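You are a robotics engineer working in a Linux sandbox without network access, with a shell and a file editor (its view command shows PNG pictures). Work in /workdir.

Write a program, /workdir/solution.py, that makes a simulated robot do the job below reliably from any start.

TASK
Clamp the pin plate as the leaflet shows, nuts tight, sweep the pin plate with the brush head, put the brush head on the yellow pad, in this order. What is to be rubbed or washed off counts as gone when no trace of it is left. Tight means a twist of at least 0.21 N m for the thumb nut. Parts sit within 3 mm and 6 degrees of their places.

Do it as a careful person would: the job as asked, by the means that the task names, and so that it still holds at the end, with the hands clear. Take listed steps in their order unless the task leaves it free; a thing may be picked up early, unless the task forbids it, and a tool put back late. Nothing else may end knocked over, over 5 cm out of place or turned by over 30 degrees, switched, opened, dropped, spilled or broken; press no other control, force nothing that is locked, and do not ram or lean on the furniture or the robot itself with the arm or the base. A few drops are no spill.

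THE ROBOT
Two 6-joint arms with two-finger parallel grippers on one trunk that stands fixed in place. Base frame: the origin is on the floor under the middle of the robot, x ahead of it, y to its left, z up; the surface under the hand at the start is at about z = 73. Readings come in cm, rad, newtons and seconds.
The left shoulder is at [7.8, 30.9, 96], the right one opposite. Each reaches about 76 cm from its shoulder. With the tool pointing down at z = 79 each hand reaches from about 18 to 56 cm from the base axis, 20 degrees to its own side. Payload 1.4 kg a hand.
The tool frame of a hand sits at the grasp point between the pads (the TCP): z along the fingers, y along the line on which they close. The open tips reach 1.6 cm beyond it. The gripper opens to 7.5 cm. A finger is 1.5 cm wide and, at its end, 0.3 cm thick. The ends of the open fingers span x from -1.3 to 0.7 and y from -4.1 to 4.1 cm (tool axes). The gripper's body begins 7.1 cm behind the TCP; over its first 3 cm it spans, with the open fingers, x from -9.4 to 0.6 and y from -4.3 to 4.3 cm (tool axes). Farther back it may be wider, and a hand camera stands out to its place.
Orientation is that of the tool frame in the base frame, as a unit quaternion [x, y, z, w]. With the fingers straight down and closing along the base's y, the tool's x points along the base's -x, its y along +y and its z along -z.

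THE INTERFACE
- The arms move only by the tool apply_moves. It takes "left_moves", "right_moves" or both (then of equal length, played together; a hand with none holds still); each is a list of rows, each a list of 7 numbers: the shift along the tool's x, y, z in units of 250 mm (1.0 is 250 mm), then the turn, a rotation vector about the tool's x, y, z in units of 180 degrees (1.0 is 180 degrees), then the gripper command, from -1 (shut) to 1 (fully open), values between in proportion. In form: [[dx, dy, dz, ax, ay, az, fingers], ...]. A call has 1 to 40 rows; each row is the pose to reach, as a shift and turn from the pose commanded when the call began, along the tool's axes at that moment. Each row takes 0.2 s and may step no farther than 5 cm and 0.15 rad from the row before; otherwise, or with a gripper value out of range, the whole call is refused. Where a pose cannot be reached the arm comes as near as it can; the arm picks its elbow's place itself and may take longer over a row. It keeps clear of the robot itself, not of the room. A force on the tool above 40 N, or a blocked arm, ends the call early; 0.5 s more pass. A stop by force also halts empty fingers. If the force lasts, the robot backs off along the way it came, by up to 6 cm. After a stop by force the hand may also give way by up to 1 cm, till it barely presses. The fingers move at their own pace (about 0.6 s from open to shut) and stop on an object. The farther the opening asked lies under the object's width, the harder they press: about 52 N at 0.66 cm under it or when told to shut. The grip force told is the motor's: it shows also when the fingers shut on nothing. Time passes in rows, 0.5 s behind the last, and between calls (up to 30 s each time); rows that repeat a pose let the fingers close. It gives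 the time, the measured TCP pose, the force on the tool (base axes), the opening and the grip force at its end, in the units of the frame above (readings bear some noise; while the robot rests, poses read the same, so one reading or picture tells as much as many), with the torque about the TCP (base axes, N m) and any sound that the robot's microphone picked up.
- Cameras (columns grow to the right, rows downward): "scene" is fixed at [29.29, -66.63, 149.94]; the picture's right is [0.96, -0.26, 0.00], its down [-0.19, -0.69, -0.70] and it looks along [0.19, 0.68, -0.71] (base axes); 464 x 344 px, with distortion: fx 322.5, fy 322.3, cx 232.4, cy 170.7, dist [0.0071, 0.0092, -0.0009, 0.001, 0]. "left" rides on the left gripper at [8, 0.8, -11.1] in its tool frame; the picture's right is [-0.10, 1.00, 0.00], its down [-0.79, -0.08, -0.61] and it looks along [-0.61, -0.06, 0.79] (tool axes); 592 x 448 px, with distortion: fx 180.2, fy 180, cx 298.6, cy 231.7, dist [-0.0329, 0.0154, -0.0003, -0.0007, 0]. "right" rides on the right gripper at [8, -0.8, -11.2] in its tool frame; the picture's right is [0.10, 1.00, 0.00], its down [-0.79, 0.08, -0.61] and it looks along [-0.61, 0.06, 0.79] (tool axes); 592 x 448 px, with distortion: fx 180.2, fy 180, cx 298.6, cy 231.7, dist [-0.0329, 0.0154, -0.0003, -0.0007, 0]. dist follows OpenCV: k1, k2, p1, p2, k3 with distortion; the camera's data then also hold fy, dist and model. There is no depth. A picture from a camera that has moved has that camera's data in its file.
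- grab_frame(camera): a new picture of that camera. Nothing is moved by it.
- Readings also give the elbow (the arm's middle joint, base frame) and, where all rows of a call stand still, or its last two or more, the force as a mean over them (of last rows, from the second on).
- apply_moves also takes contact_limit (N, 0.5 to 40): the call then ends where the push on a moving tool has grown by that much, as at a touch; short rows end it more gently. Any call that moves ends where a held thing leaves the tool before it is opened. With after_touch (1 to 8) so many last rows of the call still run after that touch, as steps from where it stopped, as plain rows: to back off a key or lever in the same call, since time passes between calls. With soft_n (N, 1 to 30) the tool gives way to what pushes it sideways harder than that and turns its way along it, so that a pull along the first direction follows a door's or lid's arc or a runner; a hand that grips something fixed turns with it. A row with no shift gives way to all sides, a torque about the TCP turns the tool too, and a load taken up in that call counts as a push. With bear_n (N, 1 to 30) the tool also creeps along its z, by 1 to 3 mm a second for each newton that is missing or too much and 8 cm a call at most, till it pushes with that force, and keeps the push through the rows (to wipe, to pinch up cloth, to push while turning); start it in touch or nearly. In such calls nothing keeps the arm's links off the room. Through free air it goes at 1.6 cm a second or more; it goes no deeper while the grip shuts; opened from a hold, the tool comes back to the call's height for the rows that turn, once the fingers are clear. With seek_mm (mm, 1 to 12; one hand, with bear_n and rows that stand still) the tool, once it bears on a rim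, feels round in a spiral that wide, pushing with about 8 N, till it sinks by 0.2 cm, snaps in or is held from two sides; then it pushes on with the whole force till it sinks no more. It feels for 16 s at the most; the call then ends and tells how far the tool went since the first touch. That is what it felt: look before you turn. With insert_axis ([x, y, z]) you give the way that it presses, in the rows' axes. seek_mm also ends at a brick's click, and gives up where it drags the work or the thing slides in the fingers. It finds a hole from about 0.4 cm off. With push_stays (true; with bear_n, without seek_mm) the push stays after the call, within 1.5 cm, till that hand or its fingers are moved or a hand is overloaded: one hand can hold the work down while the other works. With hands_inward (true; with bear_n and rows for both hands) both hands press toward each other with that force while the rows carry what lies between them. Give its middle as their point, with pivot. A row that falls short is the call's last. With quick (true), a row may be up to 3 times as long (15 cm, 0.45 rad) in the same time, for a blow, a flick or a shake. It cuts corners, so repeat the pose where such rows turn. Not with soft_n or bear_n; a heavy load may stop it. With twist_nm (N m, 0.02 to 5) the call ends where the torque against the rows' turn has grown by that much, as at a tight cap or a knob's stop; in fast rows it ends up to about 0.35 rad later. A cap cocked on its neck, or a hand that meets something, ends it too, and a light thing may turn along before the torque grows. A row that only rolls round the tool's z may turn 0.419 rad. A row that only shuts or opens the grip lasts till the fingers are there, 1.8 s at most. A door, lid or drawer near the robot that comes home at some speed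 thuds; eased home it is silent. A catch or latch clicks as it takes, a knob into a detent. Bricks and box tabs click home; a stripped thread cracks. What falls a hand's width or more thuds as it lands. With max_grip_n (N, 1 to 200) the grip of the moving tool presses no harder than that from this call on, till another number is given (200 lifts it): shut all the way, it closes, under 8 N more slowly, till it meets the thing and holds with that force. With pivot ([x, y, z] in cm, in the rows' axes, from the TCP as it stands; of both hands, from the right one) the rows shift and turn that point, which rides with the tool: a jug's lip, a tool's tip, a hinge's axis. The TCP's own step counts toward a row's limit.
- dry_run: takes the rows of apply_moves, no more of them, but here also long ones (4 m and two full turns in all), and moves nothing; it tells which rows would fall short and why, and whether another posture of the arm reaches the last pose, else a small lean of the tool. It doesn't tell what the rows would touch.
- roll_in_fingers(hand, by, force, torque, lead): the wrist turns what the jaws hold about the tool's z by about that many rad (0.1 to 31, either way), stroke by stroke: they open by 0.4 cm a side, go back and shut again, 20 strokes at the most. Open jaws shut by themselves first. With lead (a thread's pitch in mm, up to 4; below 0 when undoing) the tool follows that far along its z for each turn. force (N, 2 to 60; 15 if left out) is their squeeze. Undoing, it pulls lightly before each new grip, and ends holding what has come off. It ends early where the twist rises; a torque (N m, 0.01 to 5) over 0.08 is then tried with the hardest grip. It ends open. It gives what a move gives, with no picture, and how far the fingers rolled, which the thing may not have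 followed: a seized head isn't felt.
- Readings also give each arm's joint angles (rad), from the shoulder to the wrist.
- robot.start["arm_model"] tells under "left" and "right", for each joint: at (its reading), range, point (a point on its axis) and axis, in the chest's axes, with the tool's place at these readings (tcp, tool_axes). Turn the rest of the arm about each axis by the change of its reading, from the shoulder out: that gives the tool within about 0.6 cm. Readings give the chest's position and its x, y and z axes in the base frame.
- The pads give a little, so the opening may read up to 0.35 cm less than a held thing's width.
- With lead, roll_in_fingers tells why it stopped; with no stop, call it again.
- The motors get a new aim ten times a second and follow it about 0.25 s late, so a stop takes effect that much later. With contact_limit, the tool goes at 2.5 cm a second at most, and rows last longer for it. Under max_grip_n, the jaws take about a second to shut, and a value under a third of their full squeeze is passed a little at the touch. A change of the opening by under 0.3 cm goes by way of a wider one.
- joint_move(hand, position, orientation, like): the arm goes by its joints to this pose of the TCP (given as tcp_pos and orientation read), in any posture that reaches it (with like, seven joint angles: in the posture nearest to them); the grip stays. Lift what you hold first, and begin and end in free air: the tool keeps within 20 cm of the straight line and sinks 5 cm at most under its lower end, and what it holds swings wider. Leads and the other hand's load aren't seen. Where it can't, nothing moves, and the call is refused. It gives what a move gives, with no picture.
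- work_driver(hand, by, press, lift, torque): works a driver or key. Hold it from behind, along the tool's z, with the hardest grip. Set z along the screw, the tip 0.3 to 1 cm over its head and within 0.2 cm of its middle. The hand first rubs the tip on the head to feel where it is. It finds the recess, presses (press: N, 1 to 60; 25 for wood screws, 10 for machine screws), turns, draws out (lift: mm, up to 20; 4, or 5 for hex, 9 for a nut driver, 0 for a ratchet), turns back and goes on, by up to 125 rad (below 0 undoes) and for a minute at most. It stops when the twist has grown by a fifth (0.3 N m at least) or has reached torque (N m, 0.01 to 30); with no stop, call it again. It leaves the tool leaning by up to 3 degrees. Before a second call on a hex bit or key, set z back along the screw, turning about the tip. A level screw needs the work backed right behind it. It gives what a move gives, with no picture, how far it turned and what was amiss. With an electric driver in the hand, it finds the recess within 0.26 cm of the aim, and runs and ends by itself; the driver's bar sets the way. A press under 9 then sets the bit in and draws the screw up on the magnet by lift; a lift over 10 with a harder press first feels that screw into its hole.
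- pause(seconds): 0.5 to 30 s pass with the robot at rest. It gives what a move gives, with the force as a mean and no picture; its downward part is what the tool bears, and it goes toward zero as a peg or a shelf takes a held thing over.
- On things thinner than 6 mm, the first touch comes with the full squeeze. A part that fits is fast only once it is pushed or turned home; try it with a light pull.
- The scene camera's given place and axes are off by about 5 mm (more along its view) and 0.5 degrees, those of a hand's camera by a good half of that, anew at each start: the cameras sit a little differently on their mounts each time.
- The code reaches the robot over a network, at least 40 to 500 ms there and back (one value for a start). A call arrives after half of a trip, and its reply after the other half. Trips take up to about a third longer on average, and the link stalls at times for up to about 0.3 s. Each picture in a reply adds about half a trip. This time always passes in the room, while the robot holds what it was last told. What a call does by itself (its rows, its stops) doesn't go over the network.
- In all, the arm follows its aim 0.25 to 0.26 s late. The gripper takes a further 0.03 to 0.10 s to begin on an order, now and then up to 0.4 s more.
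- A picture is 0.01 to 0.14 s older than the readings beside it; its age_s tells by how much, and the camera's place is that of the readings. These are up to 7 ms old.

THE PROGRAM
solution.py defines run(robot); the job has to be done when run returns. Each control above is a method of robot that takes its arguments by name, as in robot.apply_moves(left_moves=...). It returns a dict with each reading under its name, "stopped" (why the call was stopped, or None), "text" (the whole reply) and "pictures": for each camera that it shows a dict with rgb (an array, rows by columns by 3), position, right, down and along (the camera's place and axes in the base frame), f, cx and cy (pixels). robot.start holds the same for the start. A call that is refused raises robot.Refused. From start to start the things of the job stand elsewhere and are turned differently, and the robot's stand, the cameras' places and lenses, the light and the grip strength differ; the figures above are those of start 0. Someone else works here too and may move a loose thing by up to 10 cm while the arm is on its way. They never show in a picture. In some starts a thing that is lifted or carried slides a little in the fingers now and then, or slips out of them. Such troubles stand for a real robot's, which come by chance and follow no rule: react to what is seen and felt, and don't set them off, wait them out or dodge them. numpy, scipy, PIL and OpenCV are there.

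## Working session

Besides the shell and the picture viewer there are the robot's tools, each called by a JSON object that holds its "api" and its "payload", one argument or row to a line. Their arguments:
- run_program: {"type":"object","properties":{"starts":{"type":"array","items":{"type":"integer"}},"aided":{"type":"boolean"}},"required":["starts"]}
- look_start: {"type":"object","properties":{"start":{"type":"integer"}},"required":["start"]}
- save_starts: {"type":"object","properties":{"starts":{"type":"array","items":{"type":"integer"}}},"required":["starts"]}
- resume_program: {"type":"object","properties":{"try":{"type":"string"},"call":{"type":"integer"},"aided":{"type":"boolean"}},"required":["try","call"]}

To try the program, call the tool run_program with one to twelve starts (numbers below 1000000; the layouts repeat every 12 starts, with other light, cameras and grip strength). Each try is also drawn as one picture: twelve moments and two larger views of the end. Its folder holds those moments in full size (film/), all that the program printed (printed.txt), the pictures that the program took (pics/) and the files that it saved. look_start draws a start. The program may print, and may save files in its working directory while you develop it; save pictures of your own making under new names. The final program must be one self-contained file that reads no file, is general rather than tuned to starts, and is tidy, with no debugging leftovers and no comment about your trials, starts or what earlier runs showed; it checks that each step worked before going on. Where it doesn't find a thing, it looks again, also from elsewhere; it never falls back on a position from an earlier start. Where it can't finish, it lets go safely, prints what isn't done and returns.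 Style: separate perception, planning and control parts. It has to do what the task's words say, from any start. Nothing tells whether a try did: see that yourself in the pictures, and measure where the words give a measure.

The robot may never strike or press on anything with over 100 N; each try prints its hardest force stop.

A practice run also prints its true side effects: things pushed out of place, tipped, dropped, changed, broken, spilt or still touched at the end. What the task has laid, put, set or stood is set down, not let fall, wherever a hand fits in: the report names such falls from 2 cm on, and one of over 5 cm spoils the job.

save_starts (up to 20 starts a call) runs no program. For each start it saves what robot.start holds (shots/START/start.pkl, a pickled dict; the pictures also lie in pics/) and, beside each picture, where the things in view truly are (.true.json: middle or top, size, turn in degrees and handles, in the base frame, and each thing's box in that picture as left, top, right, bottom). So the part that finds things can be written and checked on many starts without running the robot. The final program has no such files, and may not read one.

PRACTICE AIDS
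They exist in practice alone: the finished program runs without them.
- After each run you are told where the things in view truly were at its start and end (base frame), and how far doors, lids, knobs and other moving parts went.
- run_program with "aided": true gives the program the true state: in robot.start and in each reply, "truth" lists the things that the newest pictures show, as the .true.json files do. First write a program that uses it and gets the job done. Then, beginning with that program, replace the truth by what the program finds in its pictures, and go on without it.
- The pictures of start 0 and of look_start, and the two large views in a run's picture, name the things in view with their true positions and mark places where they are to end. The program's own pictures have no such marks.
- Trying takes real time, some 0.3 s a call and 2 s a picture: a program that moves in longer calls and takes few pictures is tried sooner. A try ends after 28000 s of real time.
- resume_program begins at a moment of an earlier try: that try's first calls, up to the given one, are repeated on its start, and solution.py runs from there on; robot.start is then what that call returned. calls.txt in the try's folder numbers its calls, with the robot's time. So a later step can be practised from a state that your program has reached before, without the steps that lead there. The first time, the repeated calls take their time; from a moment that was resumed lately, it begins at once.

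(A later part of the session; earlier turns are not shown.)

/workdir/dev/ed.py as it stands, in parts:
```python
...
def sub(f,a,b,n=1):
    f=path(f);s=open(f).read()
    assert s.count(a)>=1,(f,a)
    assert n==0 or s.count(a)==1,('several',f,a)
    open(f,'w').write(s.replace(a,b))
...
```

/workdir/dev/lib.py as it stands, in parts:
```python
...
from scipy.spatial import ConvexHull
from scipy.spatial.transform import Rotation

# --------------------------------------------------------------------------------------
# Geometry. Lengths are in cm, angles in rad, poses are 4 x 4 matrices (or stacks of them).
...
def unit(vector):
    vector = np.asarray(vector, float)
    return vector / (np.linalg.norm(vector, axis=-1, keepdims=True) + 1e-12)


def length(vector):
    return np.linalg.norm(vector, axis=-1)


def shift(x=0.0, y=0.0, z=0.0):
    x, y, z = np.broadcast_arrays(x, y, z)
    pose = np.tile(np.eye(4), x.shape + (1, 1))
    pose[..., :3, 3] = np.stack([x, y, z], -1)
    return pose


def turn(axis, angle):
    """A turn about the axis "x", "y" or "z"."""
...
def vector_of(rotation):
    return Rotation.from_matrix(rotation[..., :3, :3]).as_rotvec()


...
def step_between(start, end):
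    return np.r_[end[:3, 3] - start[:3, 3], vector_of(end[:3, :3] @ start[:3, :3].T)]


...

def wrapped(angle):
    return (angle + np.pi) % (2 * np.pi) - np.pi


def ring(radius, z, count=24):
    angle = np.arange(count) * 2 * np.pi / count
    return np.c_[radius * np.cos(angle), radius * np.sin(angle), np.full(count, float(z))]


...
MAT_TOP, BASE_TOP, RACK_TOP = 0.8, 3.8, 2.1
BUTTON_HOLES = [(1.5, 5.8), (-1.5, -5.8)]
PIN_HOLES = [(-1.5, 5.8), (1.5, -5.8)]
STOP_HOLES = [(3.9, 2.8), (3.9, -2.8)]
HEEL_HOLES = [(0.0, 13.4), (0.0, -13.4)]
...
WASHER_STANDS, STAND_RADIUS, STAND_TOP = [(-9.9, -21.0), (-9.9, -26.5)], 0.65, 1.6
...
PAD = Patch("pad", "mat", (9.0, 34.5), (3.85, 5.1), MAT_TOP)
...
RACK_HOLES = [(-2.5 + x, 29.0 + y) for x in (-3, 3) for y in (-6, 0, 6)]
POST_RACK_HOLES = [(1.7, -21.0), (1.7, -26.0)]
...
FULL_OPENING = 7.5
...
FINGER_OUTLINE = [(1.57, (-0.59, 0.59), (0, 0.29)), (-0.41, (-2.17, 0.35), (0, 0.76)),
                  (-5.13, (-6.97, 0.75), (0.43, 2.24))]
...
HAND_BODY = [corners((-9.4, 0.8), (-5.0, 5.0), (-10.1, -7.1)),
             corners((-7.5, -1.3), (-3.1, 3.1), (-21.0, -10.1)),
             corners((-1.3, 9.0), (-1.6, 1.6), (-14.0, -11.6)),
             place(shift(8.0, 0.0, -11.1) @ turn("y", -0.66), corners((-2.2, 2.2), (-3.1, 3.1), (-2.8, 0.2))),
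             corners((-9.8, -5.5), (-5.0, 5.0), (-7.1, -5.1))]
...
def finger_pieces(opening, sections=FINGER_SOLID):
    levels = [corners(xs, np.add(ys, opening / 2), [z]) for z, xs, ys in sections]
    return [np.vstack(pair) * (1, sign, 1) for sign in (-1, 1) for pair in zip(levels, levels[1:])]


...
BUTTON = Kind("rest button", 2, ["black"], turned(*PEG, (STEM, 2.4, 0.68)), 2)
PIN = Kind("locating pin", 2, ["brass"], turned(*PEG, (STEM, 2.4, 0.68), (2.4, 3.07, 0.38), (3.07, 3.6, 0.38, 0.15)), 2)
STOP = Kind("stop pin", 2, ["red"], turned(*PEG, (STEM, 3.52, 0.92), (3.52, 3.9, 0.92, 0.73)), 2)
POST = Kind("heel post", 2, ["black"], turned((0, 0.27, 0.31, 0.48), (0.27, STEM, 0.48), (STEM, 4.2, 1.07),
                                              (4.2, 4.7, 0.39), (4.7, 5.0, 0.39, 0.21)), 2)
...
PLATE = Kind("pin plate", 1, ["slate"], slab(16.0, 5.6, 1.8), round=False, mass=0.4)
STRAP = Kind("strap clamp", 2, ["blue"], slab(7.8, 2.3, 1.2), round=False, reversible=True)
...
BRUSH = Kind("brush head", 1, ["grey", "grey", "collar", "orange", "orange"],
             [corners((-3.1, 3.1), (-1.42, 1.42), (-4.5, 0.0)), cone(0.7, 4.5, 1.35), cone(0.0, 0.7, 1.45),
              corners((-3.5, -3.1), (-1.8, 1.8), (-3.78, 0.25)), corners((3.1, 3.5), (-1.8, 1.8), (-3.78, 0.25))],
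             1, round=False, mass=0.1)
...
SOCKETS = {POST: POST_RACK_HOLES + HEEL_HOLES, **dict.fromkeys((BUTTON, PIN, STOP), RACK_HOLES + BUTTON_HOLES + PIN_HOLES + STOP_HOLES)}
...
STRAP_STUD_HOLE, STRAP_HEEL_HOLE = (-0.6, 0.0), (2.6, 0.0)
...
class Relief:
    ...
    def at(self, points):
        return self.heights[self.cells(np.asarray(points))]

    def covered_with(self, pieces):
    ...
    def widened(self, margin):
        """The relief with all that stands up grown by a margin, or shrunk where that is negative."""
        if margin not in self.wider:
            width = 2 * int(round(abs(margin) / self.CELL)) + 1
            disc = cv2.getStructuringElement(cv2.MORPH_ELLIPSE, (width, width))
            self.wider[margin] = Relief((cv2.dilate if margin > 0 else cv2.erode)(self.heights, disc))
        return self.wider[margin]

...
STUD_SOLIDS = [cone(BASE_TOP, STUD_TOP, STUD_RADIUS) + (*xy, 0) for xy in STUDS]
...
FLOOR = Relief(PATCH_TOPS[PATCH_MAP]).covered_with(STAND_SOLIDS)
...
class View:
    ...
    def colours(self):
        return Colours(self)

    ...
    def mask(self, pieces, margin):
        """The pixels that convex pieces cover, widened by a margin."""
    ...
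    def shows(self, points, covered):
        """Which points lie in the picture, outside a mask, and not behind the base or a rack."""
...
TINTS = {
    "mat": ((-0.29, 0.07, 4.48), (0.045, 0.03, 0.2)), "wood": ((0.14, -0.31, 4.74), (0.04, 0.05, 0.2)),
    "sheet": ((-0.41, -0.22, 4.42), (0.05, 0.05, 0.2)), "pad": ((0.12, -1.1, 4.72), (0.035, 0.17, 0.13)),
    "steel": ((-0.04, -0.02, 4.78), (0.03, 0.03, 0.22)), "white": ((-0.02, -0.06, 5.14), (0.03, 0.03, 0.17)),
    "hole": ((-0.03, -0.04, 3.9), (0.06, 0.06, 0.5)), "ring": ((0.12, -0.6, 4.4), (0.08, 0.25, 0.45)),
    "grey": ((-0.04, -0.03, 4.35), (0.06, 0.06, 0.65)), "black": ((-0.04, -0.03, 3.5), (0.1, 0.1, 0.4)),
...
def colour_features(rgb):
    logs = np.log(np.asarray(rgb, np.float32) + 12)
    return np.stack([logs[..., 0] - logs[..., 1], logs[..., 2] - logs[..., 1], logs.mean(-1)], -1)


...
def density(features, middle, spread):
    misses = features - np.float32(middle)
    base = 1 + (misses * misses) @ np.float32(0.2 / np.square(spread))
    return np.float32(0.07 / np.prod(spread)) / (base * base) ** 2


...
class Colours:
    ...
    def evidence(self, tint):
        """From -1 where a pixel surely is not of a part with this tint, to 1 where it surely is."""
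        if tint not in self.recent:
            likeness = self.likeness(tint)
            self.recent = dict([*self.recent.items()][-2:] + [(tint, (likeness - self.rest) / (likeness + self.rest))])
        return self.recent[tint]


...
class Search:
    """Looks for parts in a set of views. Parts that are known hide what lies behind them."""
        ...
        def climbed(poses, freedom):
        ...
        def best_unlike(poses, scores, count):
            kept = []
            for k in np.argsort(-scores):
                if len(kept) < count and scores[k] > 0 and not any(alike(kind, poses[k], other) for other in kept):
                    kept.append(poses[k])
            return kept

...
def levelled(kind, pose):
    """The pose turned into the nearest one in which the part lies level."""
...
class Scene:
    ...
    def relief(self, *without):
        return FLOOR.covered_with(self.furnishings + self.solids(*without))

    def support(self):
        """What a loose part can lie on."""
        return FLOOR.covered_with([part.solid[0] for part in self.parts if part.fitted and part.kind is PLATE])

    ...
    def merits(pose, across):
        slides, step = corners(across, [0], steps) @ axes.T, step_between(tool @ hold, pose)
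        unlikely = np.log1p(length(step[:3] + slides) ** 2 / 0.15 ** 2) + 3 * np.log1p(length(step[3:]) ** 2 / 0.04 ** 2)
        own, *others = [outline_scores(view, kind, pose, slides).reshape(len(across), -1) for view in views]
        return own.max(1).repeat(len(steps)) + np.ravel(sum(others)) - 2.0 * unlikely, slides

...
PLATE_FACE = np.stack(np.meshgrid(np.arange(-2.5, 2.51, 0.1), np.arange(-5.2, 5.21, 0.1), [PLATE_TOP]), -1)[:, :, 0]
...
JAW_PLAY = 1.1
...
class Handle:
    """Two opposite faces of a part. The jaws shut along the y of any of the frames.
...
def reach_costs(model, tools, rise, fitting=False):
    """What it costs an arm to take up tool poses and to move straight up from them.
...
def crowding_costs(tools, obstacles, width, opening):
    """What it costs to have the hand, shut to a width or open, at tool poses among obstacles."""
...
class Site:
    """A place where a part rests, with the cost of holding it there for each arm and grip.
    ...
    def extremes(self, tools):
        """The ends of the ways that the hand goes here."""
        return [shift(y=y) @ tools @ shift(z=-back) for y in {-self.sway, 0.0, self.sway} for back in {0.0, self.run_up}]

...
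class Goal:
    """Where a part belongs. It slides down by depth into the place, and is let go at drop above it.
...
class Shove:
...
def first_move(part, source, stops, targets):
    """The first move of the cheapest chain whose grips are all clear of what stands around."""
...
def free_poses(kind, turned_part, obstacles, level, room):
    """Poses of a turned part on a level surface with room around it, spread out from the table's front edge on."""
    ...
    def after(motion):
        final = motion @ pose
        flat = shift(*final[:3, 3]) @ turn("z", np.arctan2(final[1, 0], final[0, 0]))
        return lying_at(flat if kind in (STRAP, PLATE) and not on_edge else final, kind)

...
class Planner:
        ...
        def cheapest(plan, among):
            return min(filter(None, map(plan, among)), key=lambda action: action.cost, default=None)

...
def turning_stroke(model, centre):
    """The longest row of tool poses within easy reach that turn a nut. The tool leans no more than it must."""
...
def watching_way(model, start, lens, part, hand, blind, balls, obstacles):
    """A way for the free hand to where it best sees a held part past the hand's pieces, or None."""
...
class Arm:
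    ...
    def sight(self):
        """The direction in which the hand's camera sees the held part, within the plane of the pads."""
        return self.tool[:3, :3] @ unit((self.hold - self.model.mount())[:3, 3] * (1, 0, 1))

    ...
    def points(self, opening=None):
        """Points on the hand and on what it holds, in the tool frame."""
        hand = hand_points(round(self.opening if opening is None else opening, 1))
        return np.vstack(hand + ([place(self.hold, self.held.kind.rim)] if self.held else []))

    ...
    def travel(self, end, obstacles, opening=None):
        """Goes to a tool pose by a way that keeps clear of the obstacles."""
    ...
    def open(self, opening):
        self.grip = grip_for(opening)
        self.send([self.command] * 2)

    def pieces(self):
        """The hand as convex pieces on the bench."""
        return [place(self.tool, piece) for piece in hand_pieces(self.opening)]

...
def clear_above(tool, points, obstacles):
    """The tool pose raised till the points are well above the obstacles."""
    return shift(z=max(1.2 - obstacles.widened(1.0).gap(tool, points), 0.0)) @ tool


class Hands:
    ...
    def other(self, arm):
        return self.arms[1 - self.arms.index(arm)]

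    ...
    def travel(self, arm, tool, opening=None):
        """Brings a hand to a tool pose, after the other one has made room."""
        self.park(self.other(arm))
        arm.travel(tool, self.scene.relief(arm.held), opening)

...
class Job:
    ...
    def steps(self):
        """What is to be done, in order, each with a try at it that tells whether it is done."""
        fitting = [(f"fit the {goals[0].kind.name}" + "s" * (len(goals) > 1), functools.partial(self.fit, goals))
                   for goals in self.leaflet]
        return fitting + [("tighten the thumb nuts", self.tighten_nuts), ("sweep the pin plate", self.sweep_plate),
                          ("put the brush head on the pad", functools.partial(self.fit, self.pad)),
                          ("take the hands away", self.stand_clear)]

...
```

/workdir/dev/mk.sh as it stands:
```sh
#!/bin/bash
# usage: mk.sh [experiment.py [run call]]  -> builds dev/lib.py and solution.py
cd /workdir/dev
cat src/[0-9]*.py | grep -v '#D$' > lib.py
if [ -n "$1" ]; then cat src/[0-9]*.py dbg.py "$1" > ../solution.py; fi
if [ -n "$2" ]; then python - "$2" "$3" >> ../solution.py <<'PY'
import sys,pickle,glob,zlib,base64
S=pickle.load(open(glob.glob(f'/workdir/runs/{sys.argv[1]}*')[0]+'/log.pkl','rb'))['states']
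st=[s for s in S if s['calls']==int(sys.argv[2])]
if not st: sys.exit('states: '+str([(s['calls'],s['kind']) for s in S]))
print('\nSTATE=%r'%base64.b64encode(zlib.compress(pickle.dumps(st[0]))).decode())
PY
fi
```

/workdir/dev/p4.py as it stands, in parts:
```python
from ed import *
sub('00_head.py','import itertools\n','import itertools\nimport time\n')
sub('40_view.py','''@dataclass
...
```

```bash
cd /workdir/dev; cat > p10.py <<'EOF'
from ed import *
S=sub
f='27_parts.py'
S(f,'''SOCKETS = {POST: POST_RACK_HOLES + HEEL_HOLES, **dict.fromkeys((BUTTON, PIN, STOP), RACK_HOLES + BUTTON_HOLES + PIN_HOLES + STOP_HOLES)}
''','''SOCKETS = {POST: POST_RACK_HOLES + HEEL_HOLES,
           **dict.fromkeys((BUTTON, PIN, STOP), RACK_HOLES + BUTTON_HOLES + PIN_HOLES + STOP_HOLES)}
''')
S(f,'def cone(low, high','''# --------------------------------------------------------------------------------------
# The parts of the job, and the room that things take up on the bench.
# --------------------------------------------------------------------------------------

def cone(low, high''')
f='28_relief.py'
S(f,'''    PLACES = np.stack(np.meshgrid(np.arange(LOW[0], HIGH[0], CELL), np.arange(LOW[1], HIGH[1], CELL), indexing="ij"), -1)
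''','''    PLACES = grid_of(np.arange(LOW[0], HIGH[0], CELL), np.arange(LOW[1], HIGH[1], CELL))
''')
S('10_geometry.py','''def corners(*ranges):
''','''def grid_of(xs, ys):
    return np.stack(np.meshgrid(xs, ys, indexing="ij"), -1)


def corners(*ranges):
''')
S('40_view.py','''        return np.stack(np.meshgrid(np.arange(*xs, 0.5), np.arange(*ys, 0.5), indexing="ij"), -1)
''','''        return grid_of(np.arange(*xs, 0.5), np.arange(*ys, 0.5))
''')
f='44_colour.py'
S(f,'''            self.rest += cv2.blur((expected == number).astype(np.float32), (3, 3)) * density(features, *list(TINTS.values())[number])
''','''            share = cv2.blur((expected == number).astype(np.float32), (3, 3))
            self.rest += share * density(features, *list(TINTS.values())[number])
''')
S(f,'''        features, bare, (middle, spread) = colour_features(self.image) + self.balance, np.float32(self.bare), TINTS[tint]
        total = density(features, middle, spread)
''','''        features, bare = colour_features(self.image) + self.balance, np.float32(self.bare)
        middle, spread = TINTS[tint]
        blurred_spread = np.maximum(np.multiply(spread, (0.8, 0.9, 0.55)), (0, 0.18, 0))
        total = density(features, middle, spread)
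''')
S(f,'''            total += weight * density(features, blurred, np.maximum(np.multiply(spread, (0.8, 0.9, 0.55)), (0, 0.18, 0)))
''','''            total += weight * density(features, blurred, blurred_spread)
''')
S(f,'''            total += 0.15 * density(features, *TINTS["sheen"]) + 0.4 * density(features, colour_features(0.18 * bare), (0.08, 0.2, 0.25))
''','''            mirrored = density(features, colour_features(0.18 * bare), (0.08, 0.2, 0.25))
            total += 0.15 * density(features, *TINTS["sheen"]) + 0.4 * mirrored
''')
f='46_detect.py'
S(f,'''        score = cv2.GaussianBlur(score, (0, 0), 1.2 * kind.half[1]) - 0.7 * cv2.GaussianBlur(score, (0, 0), 3 * kind.radius)
''','''        near, around = (cv2.GaussianBlur(score, (0, 0), width) for width in (1.2 * kind.half[1], 3 * kind.radius))
        score = near - 0.7 * around
''')
S(f,'''            poses, scores = climbed(shift(*spot) @ turn("z", np.arange(4 if upright else 12) * np.pi / 6) @ rest, (0, 0, 1))
''','''            headings = turn("z", np.arange(4 if upright else 12) * np.pi / 6)
            poses, scores = climbed(shift(*spot) @ headings @ rest, (0, 0, 1))
''')
S(f,'''            guesses.append((shift(*min(WASHER_STANDS, key=lambda stand: length(spot - stand)), STAND_TOP + kind.half[2]), True))
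''','''            stand = WASHER_STANDS[length(spot - WASHER_STANDS).argmin()]
            guesses.append((shift(*stand, STAND_TOP + kind.half[2]), True))
''')
S(f,'''            guesses += [(pose, False) for pose in best_unlike(*climbed(np.array(seeds), (1, 1, 1)), 2 if kind.round else 3)]
''','''            tilted = best_unlike(*climbed(np.array(seeds), (1, 1, 1)), 2 if kind.round else 3)
            guesses += [(pose, False) for pose in tilted]
''')
S(f,'''        sights = [(view, hidden) for view, hidden in zip(self.views, self.hidden) if view.shows(points, hidden).mean() > 0.45]
''','''        sights = [(view, hidden) for view, hidden in zip(self.views, self.hidden)
                  if view.shows(points, hidden).mean() > 0.45]
''')
S(f,'''                filled = np.where(view.mask([piece], 0)[window], np.maximum(filled, view.colours.evidence(tint)[window]), filled)
''','''                evidence = view.colours.evidence(tint)[window]
                filled = np.where(view.mask([piece], 0)[window], np.maximum(filled, evidence), filled)
''')
S(f,'''                total, weight = total + share * (np.average(filled[within], weights=inward[within]) - spill), weight + share
''','''                fill = np.average(filled[within], weights=inward[within])
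                total, weight = total + share * (fill - spill), weight + share
''')
S(f,'''            holes = np.array([ring(0.15, face * STRAP.half[2], 6) + (*hole, 0) for hole in (STRAP_STUD_HOLE, STRAP_HEEL_HOLE)])
''','''            holes = np.array([ring(0.15, face * STRAP.half[2], 6) + (*hole, 0)
                              for hole in (STRAP_STUD_HOLE, STRAP_HEEL_HOLE)])
''')
S(f,'''    return length(pose[:3, 3] - other[:3, 3]) < 0.3 * kind.radius and upright > 0.9 and (kind.round or abs(cosines[0]) > 0.9)
''','''    near = length(pose[:3, 3] - other[:3, 3]) < 0.3 * kind.radius
    return near and upright > 0.9 and (kind.round or abs(cosines[0]) > 0.9)
''')
f='50_scene.py'
S(f,'''        search = Search(views, self.support(), FLOOR.covered_with(self.furnishings + STUD_SOLIDS), self.parts, self.leniency)
''','''        clutter = FLOOR.covered_with(self.furnishings + STUD_SOLIDS)
        search = Search(views, self.support(), clutter, self.parts, self.leniency)
''')
S(f,'''        others = [piece for other in self.parts if other is not part for piece in other.solid if piece[:, 2].max() > foot + 0.3]
''','''        others = [piece for other in self.parts if other is not part
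                  for piece in other.solid if piece[:, 2].max() > foot + 0.3]
''')
S(f,'''        unlikely = np.log1p(length(step[:3] + slides) ** 2 / 0.15 ** 2) + 3 * np.log1p(length(step[3:]) ** 2 / 0.04 ** 2)
''','''        unlikely = (np.log1p(length(step[:3] + slides) ** 2 / 0.15 ** 2)
                    + 3 * np.log1p(length(step[3:]) ** 2 / 0.04 ** 2))
''')
S(f,'''    return np.nanmax(shades) - np.nanmedian(shades)
''','''    return np.nanmax(shades) - np.nanmedian(shades)


''')
f='55_grips.py'
S(f,'''        return [Handle(sides, kind.width, half[::2], (-0.6, 0, 0.6) if kind is PLATE else (-2.4, -1.2, 0, 1.2, 2.4), 300)]
''','''        offsets = (-0.6, 0, 0.6) if kind is PLATE else (-2.4, -1.2, 0, 1.2, 2.4)
        return [Handle(sides, kind.width, half[::2], offsets, 300)]
''')
S(f,'''    face = corners(np.linspace(-half_long, half_long, int(half_long / 0.08) + 1), [0], np.arange(0.025 - half_high, half_high, 0.05))
''','''    face = corners(np.linspace(-half_long, half_long, int(half_long / 0.08) + 1), [0],
                   np.arange(0.025 - half_high, half_high, 0.05))
''')
S(f,'''    costs = handle.price + 4 * (1 - contact) + np.abs(offset) * (0.25 if kind is STRAP else 1.0) + 0.3 * np.abs(height) * (kind is BRUSH)
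''','''    costs = (handle.price + 4 * (1 - contact) + np.abs(offset) * (0.25 if kind is STRAP else 1.0)
             + 0.3 * np.abs(height) * (kind is BRUSH))
''')
S(f,'''        apart = (length(tools[:, :3, 3] - pose[:3, 3]) / extent) ** 2 + (3 - (tools * pose)[:, :3, :3].sum((1, 2))) / 0.35 ** 2
        costs += 6 * np.exp(-apart)
''','''        shifted, swung = length(tools[:, :3, 3] - pose[:3, 3]), 3 - (tools * pose)[:, :3, :3].sum((1, 2))
        costs += 6 * np.exp(-(shifted / extent) ** 2 - swung / 0.35 ** 2)
''')
S(f,'''        strain = 1.2 * np.maximum(1 - slack / 0.3, 0) ** 2 + (18 if fitting else 2) * stretch ** 2 + 0.08 * joints[:, 5] ** 2
''','''        strain = (1.2 * np.maximum(1 - slack / 0.3, 0) ** 2 + (18 if fitting else 2) * stretch ** 2
                  + 0.08 * joints[:, 5] ** 2)
''')
S(f,'''    tests = [(body, 1.0, 0.3, np.inf), (tips, 0.125, 0.02, np.inf), (shanks, 0.375, 0.15, np.inf), (tips, 0.125, 0.1, 1.0),
             (tips, 0.25, 0.2, 1.5), (tips, 0.5, 0.2, 1.0), (tips, 0.875, 0.3, 0.5),
''','''    tests = [(body, 1.0, 0.3, np.inf), (tips, 0.125, 0.02, np.inf), (shanks, 0.375, 0.15, np.inf),
             (tips, 0.125, 0.1, 1.0), (tips, 0.25, 0.2, 1.5), (tips, 0.5, 0.2, 1.0), (tips, 0.875, 0.3, 0.5),
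''')
S(f,'''        self.options = price + grip_costs[self.grip] / 2 + 3 * (1 + tools[:, 2, 2]) + 0.6 * sway * tools[:, 0, 1] ** 2
        self.options = self.options + [np.max([reach_costs(model, way, depth + 1.5, depth > 1) for way in self.extremes(tools)], 0)
                                       for model in models]
''','''        holding = price + grip_costs[self.grip] / 2 + 3 * (1 + tools[:, 2, 2]) + 0.6 * sway * tools[:, 0, 1] ** 2
        reaching = [np.max([reach_costs(model, way, depth + 1.5, depth > 1) for way in self.extremes(tools)], 0)
                    for model in models]
        self.options = holding + reaching
''')
S(f,'''        return [shift(y=y) @ tools @ shift(z=-back) for y in {-self.sway, 0.0, self.sway} for back in {0.0, self.run_up}]
''','''        return [shift(y=y) @ tools @ shift(z=-back)
                for y in {-self.sway, 0.0, self.sway} for back in {0.0, self.run_up}]
''')
S(f,'''                crowding = [crowding_costs(way, self.obstacles, width, width + JAW_PLAY) for way in self.extremes(tools)]
''','''                crowding = [crowding_costs(way, self.obstacles, width, width + JAW_PLAY)
                            for way in self.extremes(tools)]
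''')
S(f,'''        site.options = np.where((np.arange(len(self.options)) == arm)[:, None] & (self.grip == grip), self.options, np.inf)
''','''        chosen = (np.arange(len(self.options)) == arm)[:, None] & (self.grip == grip)
        site.options = np.where(chosen, self.options, np.inf)
''')
f='60_plan.py'
S(f,'''        return any(length(step[:3]) < 0.25 and length(step[3:5]) < 0.06 and (self.kind.round or abs(step[5]) < 0.06) for step in steps)
''','''        return any(length(step[:3]) < 0.25 and length(step[3:5]) < 0.06 and (self.kind.round or abs(step[5]) < 0.06)
                   for step in steps)
''')
S(f,'''    return [Goal(BRUSH, shift(*PAD.centre, PAD.top + BRUSH.half[2]) @ turn("z", heading)) for heading in np.radians((90, 75, 105, 0))]
''','''    middle = shift(*PAD.centre, PAD.top + BRUSH.half[2])
    return [Goal(BRUSH, middle @ turn("z", heading)) for heading in np.radians((90, 75, 105, 0))]
''')
S(f,'''        return np.array([(site.costs.ravel()[use] + costs[:, use]).min(1, initial=np.inf) for site, use in zip(these, usable)])
''','''        return np.array([(site.costs.ravel()[use] + costs[:, use]).min(1, initial=np.inf)
                         for site, use in zip(these, usable)])
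''')
S(f,'''        spots = spots[(obstacles.at(under).min(1) > level - 0.05) & (obstacles.widened(0.5).at(under).max(1) < level + 0.05)]
''','''        borne, free = obstacles.at(under).min(1) > level - 0.05, obstacles.widened(0.5).at(under).max(1) < level + 0.05
        spots = spots[borne & free]
''')
S(f,'''        yield motions, foot + end * (kind.half[axis] - 0.9) * along - ((rim @ -push).max() + 0.4) * push, push, after(motions[-1])
''','''        touch = foot + end * (kind.half[axis] - 0.9) * along - ((rim @ -push).max() + 0.4) * push
        yield motions, touch, push, after(motions[-1])
''')
S(f,'''        action = cheapest(move, others) or cheapest(self.clearing, parts) or cheapest(self.shove, parts) or cheapest(move, stubborn)
''','''        action = (cheapest(move, others) or cheapest(self.clearing, parts) or cheapest(self.shove, parts)
                  or cheapest(move, stubborn))
''')
S(f,'''        if length(step_between(levelled(kind, part.pose), part.pose)[3:]) > 0.2 and not first_move(part, site, [], [site]):
''','''        leaning = length(step_between(levelled(kind, part.pose), part.pose)[3:]) > 0.2
        if leaning and not first_move(part, site, [], [site]):
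''')
S(f,'''        site = Site(goal.kind, shift(z=goal.drop) @ goal.pose, goal.depth - goal.drop, obstacles, self.models, sway=goal.sway)
''','''        pose = shift(z=goal.drop) @ goal.pose
        site = Site(goal.kind, pose, goal.depth - goal.drop, obstacles, self.models, sway=goal.sway)
''')
S(f,'''        poses = np.reshape([pose for turned_part in turns.reshape(-1, 4, 4)
                            for pose in free_poses(kind, turned_part, obstacles, MAT_TOP, 2.5 if kind.round else 0.7)], (-1, 4, 4))
''','''        room = 2.5 if kind.round else 0.7
        poses = np.reshape([pose for turned_part in turns.reshape(-1, 4, 4)
                            for pose in free_poses(kind, turned_part, obstacles, MAT_TOP, room)], (-1, 4, 4))
''')
S(f,'''        costs = (reach_costs(model, tools, 3.0) + crowding_costs(shift(z=0.4) @ tools, obstacles, kind.width, kind.width + JAW_PLAY)
                 + 0.03 * length(poses[:, :3, 3] - part.pose[:3, 3]) + 3 * poses[:, 2, 3] - 8 * poses[:, 2, 2] * (kind in SOCKETS))
''','''        costs = (reach_costs(model, tools, 3.0)
                 + crowding_costs(shift(z=0.4) @ tools, obstacles, kind.width, kind.width + JAW_PLAY)
                 + 0.03 * length(poses[:, :3, 3] - part.pose[:3, 3])
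                 + 3 * poses[:, 2, 3] - 8 * poses[:, 2, 2] * (kind in SOCKETS))
''')
S(f,'''    swing, lean, roll = np.radians(corners((-40, -20, 0, 20, 40), (0, 15, 25, 35, 45), (-90, -60, -30, 0, 30, 60, 90))).T
''','''    swing, lean, roll = np.radians(corners(range(-40, 41, 20), (0, 15, 25, 35, 45), range(-90, 91, 30))).T
''')
S(f,'''    costs = reach_costs(model, tools.reshape(-1, 4, 4), 2.0).reshape(tools.shape[:2]).max(1) + 2 * lean + 0.3 * np.abs(roll)
''','''    reaching = reach_costs(model, tools.reshape(-1, 4, 4), 2.0).reshape(tools.shape[:2]).max(1)
    costs = reaching + 2 * lean + 0.3 * np.abs(roll)
''')
f='62_watch.py'
S(f,'''HAND_BALLS = np.array([(-4.4, 0, -15, 4.8), (8, 0, -12, 4), (3, 0, -12.5, 2.8), (-0.5, 2.2, 0, 2.6), (-0.5, -2.2, 0, 2.6),
                       *[(x, y, -8, 4) for x in (-7, -2) for y in (-2.5, 2.5)], (-2.5, 2.5, -4, 3.8), (-2.5, -2.5, -4, 3.8)])
''','''HAND_BALLS = np.vstack([(-4.4, 0, -15, 4.8), (8, 0, -12, 4), (3, 0, -12.5, 2.8),
                        corners([-0.5], (2.2, -2.2), [0], [2.6]), corners((-7, -2), (-2.5, 2.5), [-8], [4]),
                        corners([-2.5], (2.5, -2.5), [-4], [3.8])])
''')
S(f,'''    distance, bearing, height, swing, lean = corners((17, 21, 25, 30), np.radians(np.arange(0, 360, 15)), (3, 6, 10, 14),
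                                                     np.radians((-40, -20, 0, 20, 40)), np.radians((10, 25, 40, 55))).T
''','''    distance, bearing, height, swing, lean = corners(
        (17, 21, 25, 30), np.radians(np.arange(0, 360, 15)), (3, 6, 10, 14),
        np.radians((-40, -20, 0, 20, 40)), np.radians((10, 25, 40, 55))).T
''')
S(f,'''        merits[k] += view.shows(PLATE_FACE[::8, ::5], covered).mean() * min(unit(toward)[2], 0.9) - 0.01 * length(toward)
''','''        seen = view.shows(PLATE_FACE[::8, ::5], covered).mean()
        merits[k] += seen * min(unit(toward)[2], 0.9) - 0.01 * length(toward)
''')
f='70_arm.py'
S(f,'''    rows = np.max([length(steps[:, :3, 3]) / stride, length(vector_of(steps)) / 0.13, np.abs(np.diff(joints, axis=0)).max(1) / 0.13], 0)
''','''    swings = np.maximum(length(vector_of(steps)), np.abs(np.diff(joints, axis=0)).max(1))
    rows = np.maximum(length(steps[:, :3, 3]) / stride, swings / 0.13)
''')
S(f,'''        """Comes to a tool pose from one side till a point of the tool frame is on its mark. Tells whether it got there."""
''','''        """Comes to a tool pose from one side till a point of the tool frame is on its mark. Tells whether it is."""
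''')
S(f,'''        view.covered = view.mask(finger_pieces(self.opening, FINGER_OUTLINE) + finger_pieces(self.opening)[1::2] + HAND_BODY[:2], 1)
''','''        fingers = finger_pieces(self.opening, FINGER_OUTLINE) + finger_pieces(self.opening)[1::2]
        view.covered = view.mask(fingers + HAND_BODY[:2], 1)
''')
f='80_job.py'
S(f,'''        legs = watching_way(watcher.model, watcher.tool, self.lenses[watcher], part, arm.pieces(), arm.sight(), balls, self.scene.relief())
''','''        legs = watching_way(watcher.model, watcher.tool, self.lenses[watcher], part, arm.pieces(), arm.sight(),
                            balls, self.scene.relief())
''')
S(f,'''        offset = self.surveys % 3 * np.array([-2.0, 3.0, 0.0, 12.0, 0.0]) * (-1) ** (self.surveys * np.array([0, 1, 0, 1, 0]))
''','''        sign = (-1) ** self.surveys
        offset = self.surveys % 3 * np.array([-2.0, 3.0 * sign, 0.0, 12.0 * sign, 0.0])
''')
S(f,'''                self.travel(arm, clear_above(tools[0], arm.points(FULL_OPENING), self.scene.relief().widened(1.5)), FULL_OPENING)
''','''                tool = clear_above(tools[0], arm.points(FULL_OPENING), self.scene.relief().widened(1.5))
                self.travel(arm, tool, FULL_OPENING)
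''')
S(f,'''            rocking = turn("z", np.arange(len(heights)) * 1.2) @ turn("x", 0.02) @ turn("z", np.arange(len(heights)) * -1.2)
''','''            bearings = np.arange(len(heights)) * 1.2
            rocking = turn("z", bearings) @ turn("x", 0.02) @ turn("z", -bearings)
''')
S(f,'''    arm, stroke = max(((arm, turning_stroke(arm.model, seat.pose[:3, 3])) for arm in hands.arms), key=lambda way: len(way[1]))
''','''    ways = [(arm, turning_stroke(arm.model, seat.pose[:3, 3])) for arm in hands.arms]
    arm, stroke = max(ways, key=lambda way: len(way[1]))
''')
S('25_hand.py','''# The hand, as convex pieces in the tool frame. A finger is given by its cross sections,
# each as z, the range in x, and the range in y counted from its pad.
''','''
# --------------------------------------------------------------------------------------
# The hand, as convex pieces in the tool frame. A finger is given by its cross sections,
# each as z, the range in x, and the range in y counted from its pad.
# --------------------------------------------------------------------------------------

''')
EOF
python p10.py && ./mk.sh e0.py && awk 'length>120' lib.py; grep -n -B3 -A3 '^# ---' lib.py | grep -c . ; python - <<'EOF'
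import ast,re,collections
s=open('/workdir/dev/lib.py').read()
t=ast.parse(s)
names=collections.Counter(re.findall(r'[A-Za-z_]\w*',s))
defs=[n.name for n in ast.walk(t) if isinstance(n,(ast.FunctionDef,ast.ClassDef))]
defs+=[x.id for n in t.body if isinstance(n,ast.Assign) for tt in n.targets for x in ast.walk(tt) if isinstance(x,ast.Name)]
print('unused',[d for d in defs if names[d]<2])
# unused locals/args
for fn in ast.walk(t):
    if isinstance(fn,ast.FunctionDef):
        st={x.id for x in ast.walk(fn) if isinstance(x,ast.Name) and isinstance(x.ctx,ast.Store)}|{a.arg for a in fn.args.args}
        ld={x.id for x in ast.walk(fn) if isinstance(x,ast.Name) and isinstance(x.ctx,ast.Load)}
        u=st-ld-{'_','self','cls'}
        if u: print(fn.name,u)
# blank lines before top-level defs
L=s.split('\n')
for i,l in enumerate(L):
    if (l.startswith(('def ','class ','@')) and not L[i-1].startswith('@')) and not (L[i-1]=='' and (L[i-2]=='' or L[i-2].startswith('#'))): print('spacing',i,l)
    if l.startswith('# ---') and not L[i-1].startswith('#') and not (L[i-1]=='' and L[i-2]==''): print('hdr spacing',i,L[i+1])
    if l=='' and i>2 and L[i-1]=='' and L[i-2]=='' : print('3 blank',i)
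print(re.findall(r'note\(|CTX|keep\(|describe\(|checkpoint|traceback|merit =',s))
EOF
```

```text
161
unused ['wrapped', 'run', '__post_init__']
explain {'hidden'}
close_search {'hidden'}
hdr spacing 13 # Geometry. Lengths are in cm, angles in rad, poses are 4 x 4 matrices (or stacks of them).
['merit =']
```

```bash
cd /workdir/dev; python - <<'EOF'
from ed import *
sub('10_geometry.py','''def wrapped(angle):
    return (angle + np.pi) % (2 * np.pi) - np.pi


''','')
sub('00_head.py','import Rotation\n','import Rotation\n\n')
EOF
./mk.sh e0.py; head -20 lib.py; cat tplan.py; cat tdet2.py; head -20 vis.py
```

```text
"""Clamps the pin plate as the leaflet shows, sweeps it, and puts the brush head on the pad."""

import copy
import functools
import itertools
import time
from dataclasses import dataclass, field

import cv2
import numpy as np
from scipy.spatial import ConvexHull
from scipy.spatial.transform import Rotation


# --------------------------------------------------------------------------------------
# Geometry. Lengths are in cm, angles in rad, poses are 4 x 4 matrices (or stacks of them).
# --------------------------------------------------------------------------------------

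UP = np.array([0.0, 0.0, 1.0])

from vis import *
import sys,time
SH={3:-5,6:-5,7:-5,8:-10}
def BT(s): return shift(47.3,2+SH.get(s%12,0),73)
def layout(L):
    s=Scene();s.furnishings,P=pickle.load(open(f'det{L}.pkl','rb'));s.parts=[Part(KN[n],T) for n,T in P]
    if L==5:
        s.parts=[p for p in s.parts if length(p.pose[:2,3]-(-9,50))>4]+[Part(BRUSH,shift(-8.35,48,1.7)@turn('z',np.arctan2(.9,-.43)+np.pi/2)@turn('x',np.pi/2))]
    for p in s.parts:
        if p.kind in(PLATE,STRAP) and p.pose[2,2]<0: p.pose=p.pose@turn('x',np.pi)
    M=[ArmModel(h,BT(L)) for h in SIDES]
    for m in M: m.anchor=np.array([0,.8,1.2,1,0,0])
    return s,M
if __name__=='__main__':
  for L in map(int,sys.argv[1:]):
    sc,M=layout(L);print('== L',L,'strokes',[[len(turning_stroke(m,on_stud(NUT,s,NUT_LEVEL).pose[:3,3])) for m in M] for s in STUDS]);PL=Planner(sc,M)
    for goals in leaflet_steps()+[[sweeping_goal()]]:
        for _ in range(9):
            G=[g for g in goals if g.part is None];P=[p for p in sc.parts if p.kind is goals[0].kind and not p.fitted]
            if not G or not P: break
            t=time.time();m=PL.next_action(P,G)
            if m is None: print('   NO PLAN',P[0].kind.name,[(p.pose[:3,3],p.pose[:3,2]) for p in P],f'{time.time()-t:.1f}s');[setattr(p,'fitted',True) or setattr(p,'pose',g.pose) for p,g in zip(P,G)];break
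            if isinstance(m,Shove): print('SHOVE',m.part.kind.name,SIDES[m.arm],round(m.cost,1),m.part.pose[:3,3],m.end[:3,3],desc(m.tools[0]),f'{time.time()-t:.1f}s');m.part.pose=m.end;continue
            if m.cost>11 or not m.goal or len(sys.argv)==2: print(f'{m.part.kind.name:14s}{SIDES[m.arm]:6s}{m.cost:5.1f}',m.part.pose[:3,3].round(1),desc(m.start@m.grip),f'w{m.width:.1f} ->',m.end[:3,3].round(1),desc(m.end@m.grip),'' if m.goal else 'STOP',f'{time.time()-t:.1f}s',flush=True)
            m.part.pose=m.target.pose
            if m.goal: m.goal.part=m.part;m.part.fitted=True;m.part.pose=m.goal.pose
    if m and m.goal and m.goal.sway:
        o=PL.onward(m,pad_goals());print('   onward',o and (round(o.cost,1),bool(o.goal)))
"""first-survey detection on logged runs, against truth"""
from vis import *
import sys,time,lib
def alltruth(L,n=16):
    T={}
    for e in L[:n]:
        for t in [t for t in e['truth'] or [] if 'centre' in t]:
            p=place(inverse(e['BT']),t['centre'])
            if not any(k[0]==t['name'] and length(p-v[0])<.5 for k,v in T.items()): T[(t['name'],len(T))]=(p,t['tilt'])
    return [(k[0],*v) for k,v in T.items()]
if __name__=='__main__':
  for r in sys.argv[1:]:
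    L=loadlog(r)[:16];V=[viewof(e) for e in L if e['share']>=.3];t=time.time()
    sc=Scene();sc.furnishings=find_furnishings(V);sc.search(V);TT=[x for x in alltruth(L) if x[0] in KN]
    print(r,len(sc.parts),f'{time.time()-t:.0f}s',{k.name:n for k,n in sc.missing().items()})
    for p in sc.parts:
        d,tl=min([(length(q-p.pose[:3,3]),tl) for n,q,tl in TT if n==p.kind.name],default=(99,0));tilt=np.degrees(np.arccos(p.pose[2,2].clip(-1,1)))
        dt=abs(tilt-tl);dt=min(dt,abs(180-tilt-tl)) if p.kind.reversible else dt
        if d>.3 or dt>5: print('    ',p.kind.name,p.pose[:3,3].round(1),f'tilt {tilt:.0f}',f'err {d:.2f} true tilt {tl}' if d<5 else 'NO TRUTH')
    for n,q,tl in TT:
        if not any(p.kind.name==n and length(q-p.pose[:3,3])<1 for p in sc.parts): print('     MISSED',n,q.round(1),tl)
import pickle,glob,numpy as np,cv2
from lib import *
np.set_printoptions(precision=2,suppress=True,linewidth=200)
KN={k.name:k for k in KINDS}
def loadlog(run):
    D=pickle.load(open(glob.glob(f'/workdir/runs/{run}*')[0]+'/log.pkl','rb'));L=D['log']
    for e in L: e['BT']=D['states'][0]['BT'] if D.get('states') else shift(47.3,2,73)
    return L
def viewof(e):
    p=dict(e['pic']);p['rgb']=p['rgb'] if p['rgb'].ndim==3 else cv2.imdecode(p['rgb'],1);v=View(p,e['pose']);v.raw=p['rgb'];v.tool=e['tool'];v.placed=True
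    m=inverse(e['tool'])@e['pose'];v.pose=m
    v.covered=v.mask(finger_pieces(e['opening'],FINGER_OUTLINE)+finger_pieces(e['opening'])[1::2]+HAND_BODY[:2],1);v.pose=e['pose']
    v.covered|=v.mask(e.get('other',()),1);v.backdrop=[Part(KN[n],T,True) for n,T in e.get('back',())];return v
def truths(e,name): return [(place(inverse(e['BT']),t['centre']),t) for t in e['truth'] or [] if t['name']==name]
def crop(v,at,half=40,z=4,sets=(),label='',gamma=.8,dots=()):
    c=np.round(v.project(np.array(at,float))).astype(int) if len(at)==3 else np.array(at)
    M=np.array([[z,0,-z*(c[0]-half)+z/2-.5],[0,z,-z*(c[1]-half)+z/2-.5]],float)
    im=cv2.warpAffine((255*(v.raw/255.)**gamma).astype(np.uint8),M,(2*half*z,2*half*z),flags=cv2.INTER_CUBIC)
    for pieces,col in zip(sets,[(255,0,255),(0,255,0),(255,255,0),(0,255,255)]):
        pts,_=silhouette(v,pieces,1.5)
```

```bash
cd /workdir/dev; export OMP_NUM_THREADS=1; mkdir -p /tmp/old; cp *.py det*.pkl /tmp/old/; cp lib_before_tidy.py /tmp/old/lib.py; (cd /tmp/old; (python tplan.py 0; python tplan.py 7; python tdet2.py 032_start97) | sed -E 's/[0-9.]+s( |$)//' > /tmp/old.txt) & ( (python tplan.py 0; python tplan.py 7; python tdet2.py 032_start97) | sed -E 's/[0-9.]+s( |$)//' > /tmp/new.txt); wait; diff /tmp/old.txt /tmp/new.txt && echo same; wc -l /tmp/new.txt
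```

```text
same
63 /tmp/new.txt
```

```bash
cd /workdir/dev; ./mk.sh e0.py; cp -r src src_bak12; python -c "import ast;ast.parse(open('../solution.py').read())"
```

```text
(no output)
```

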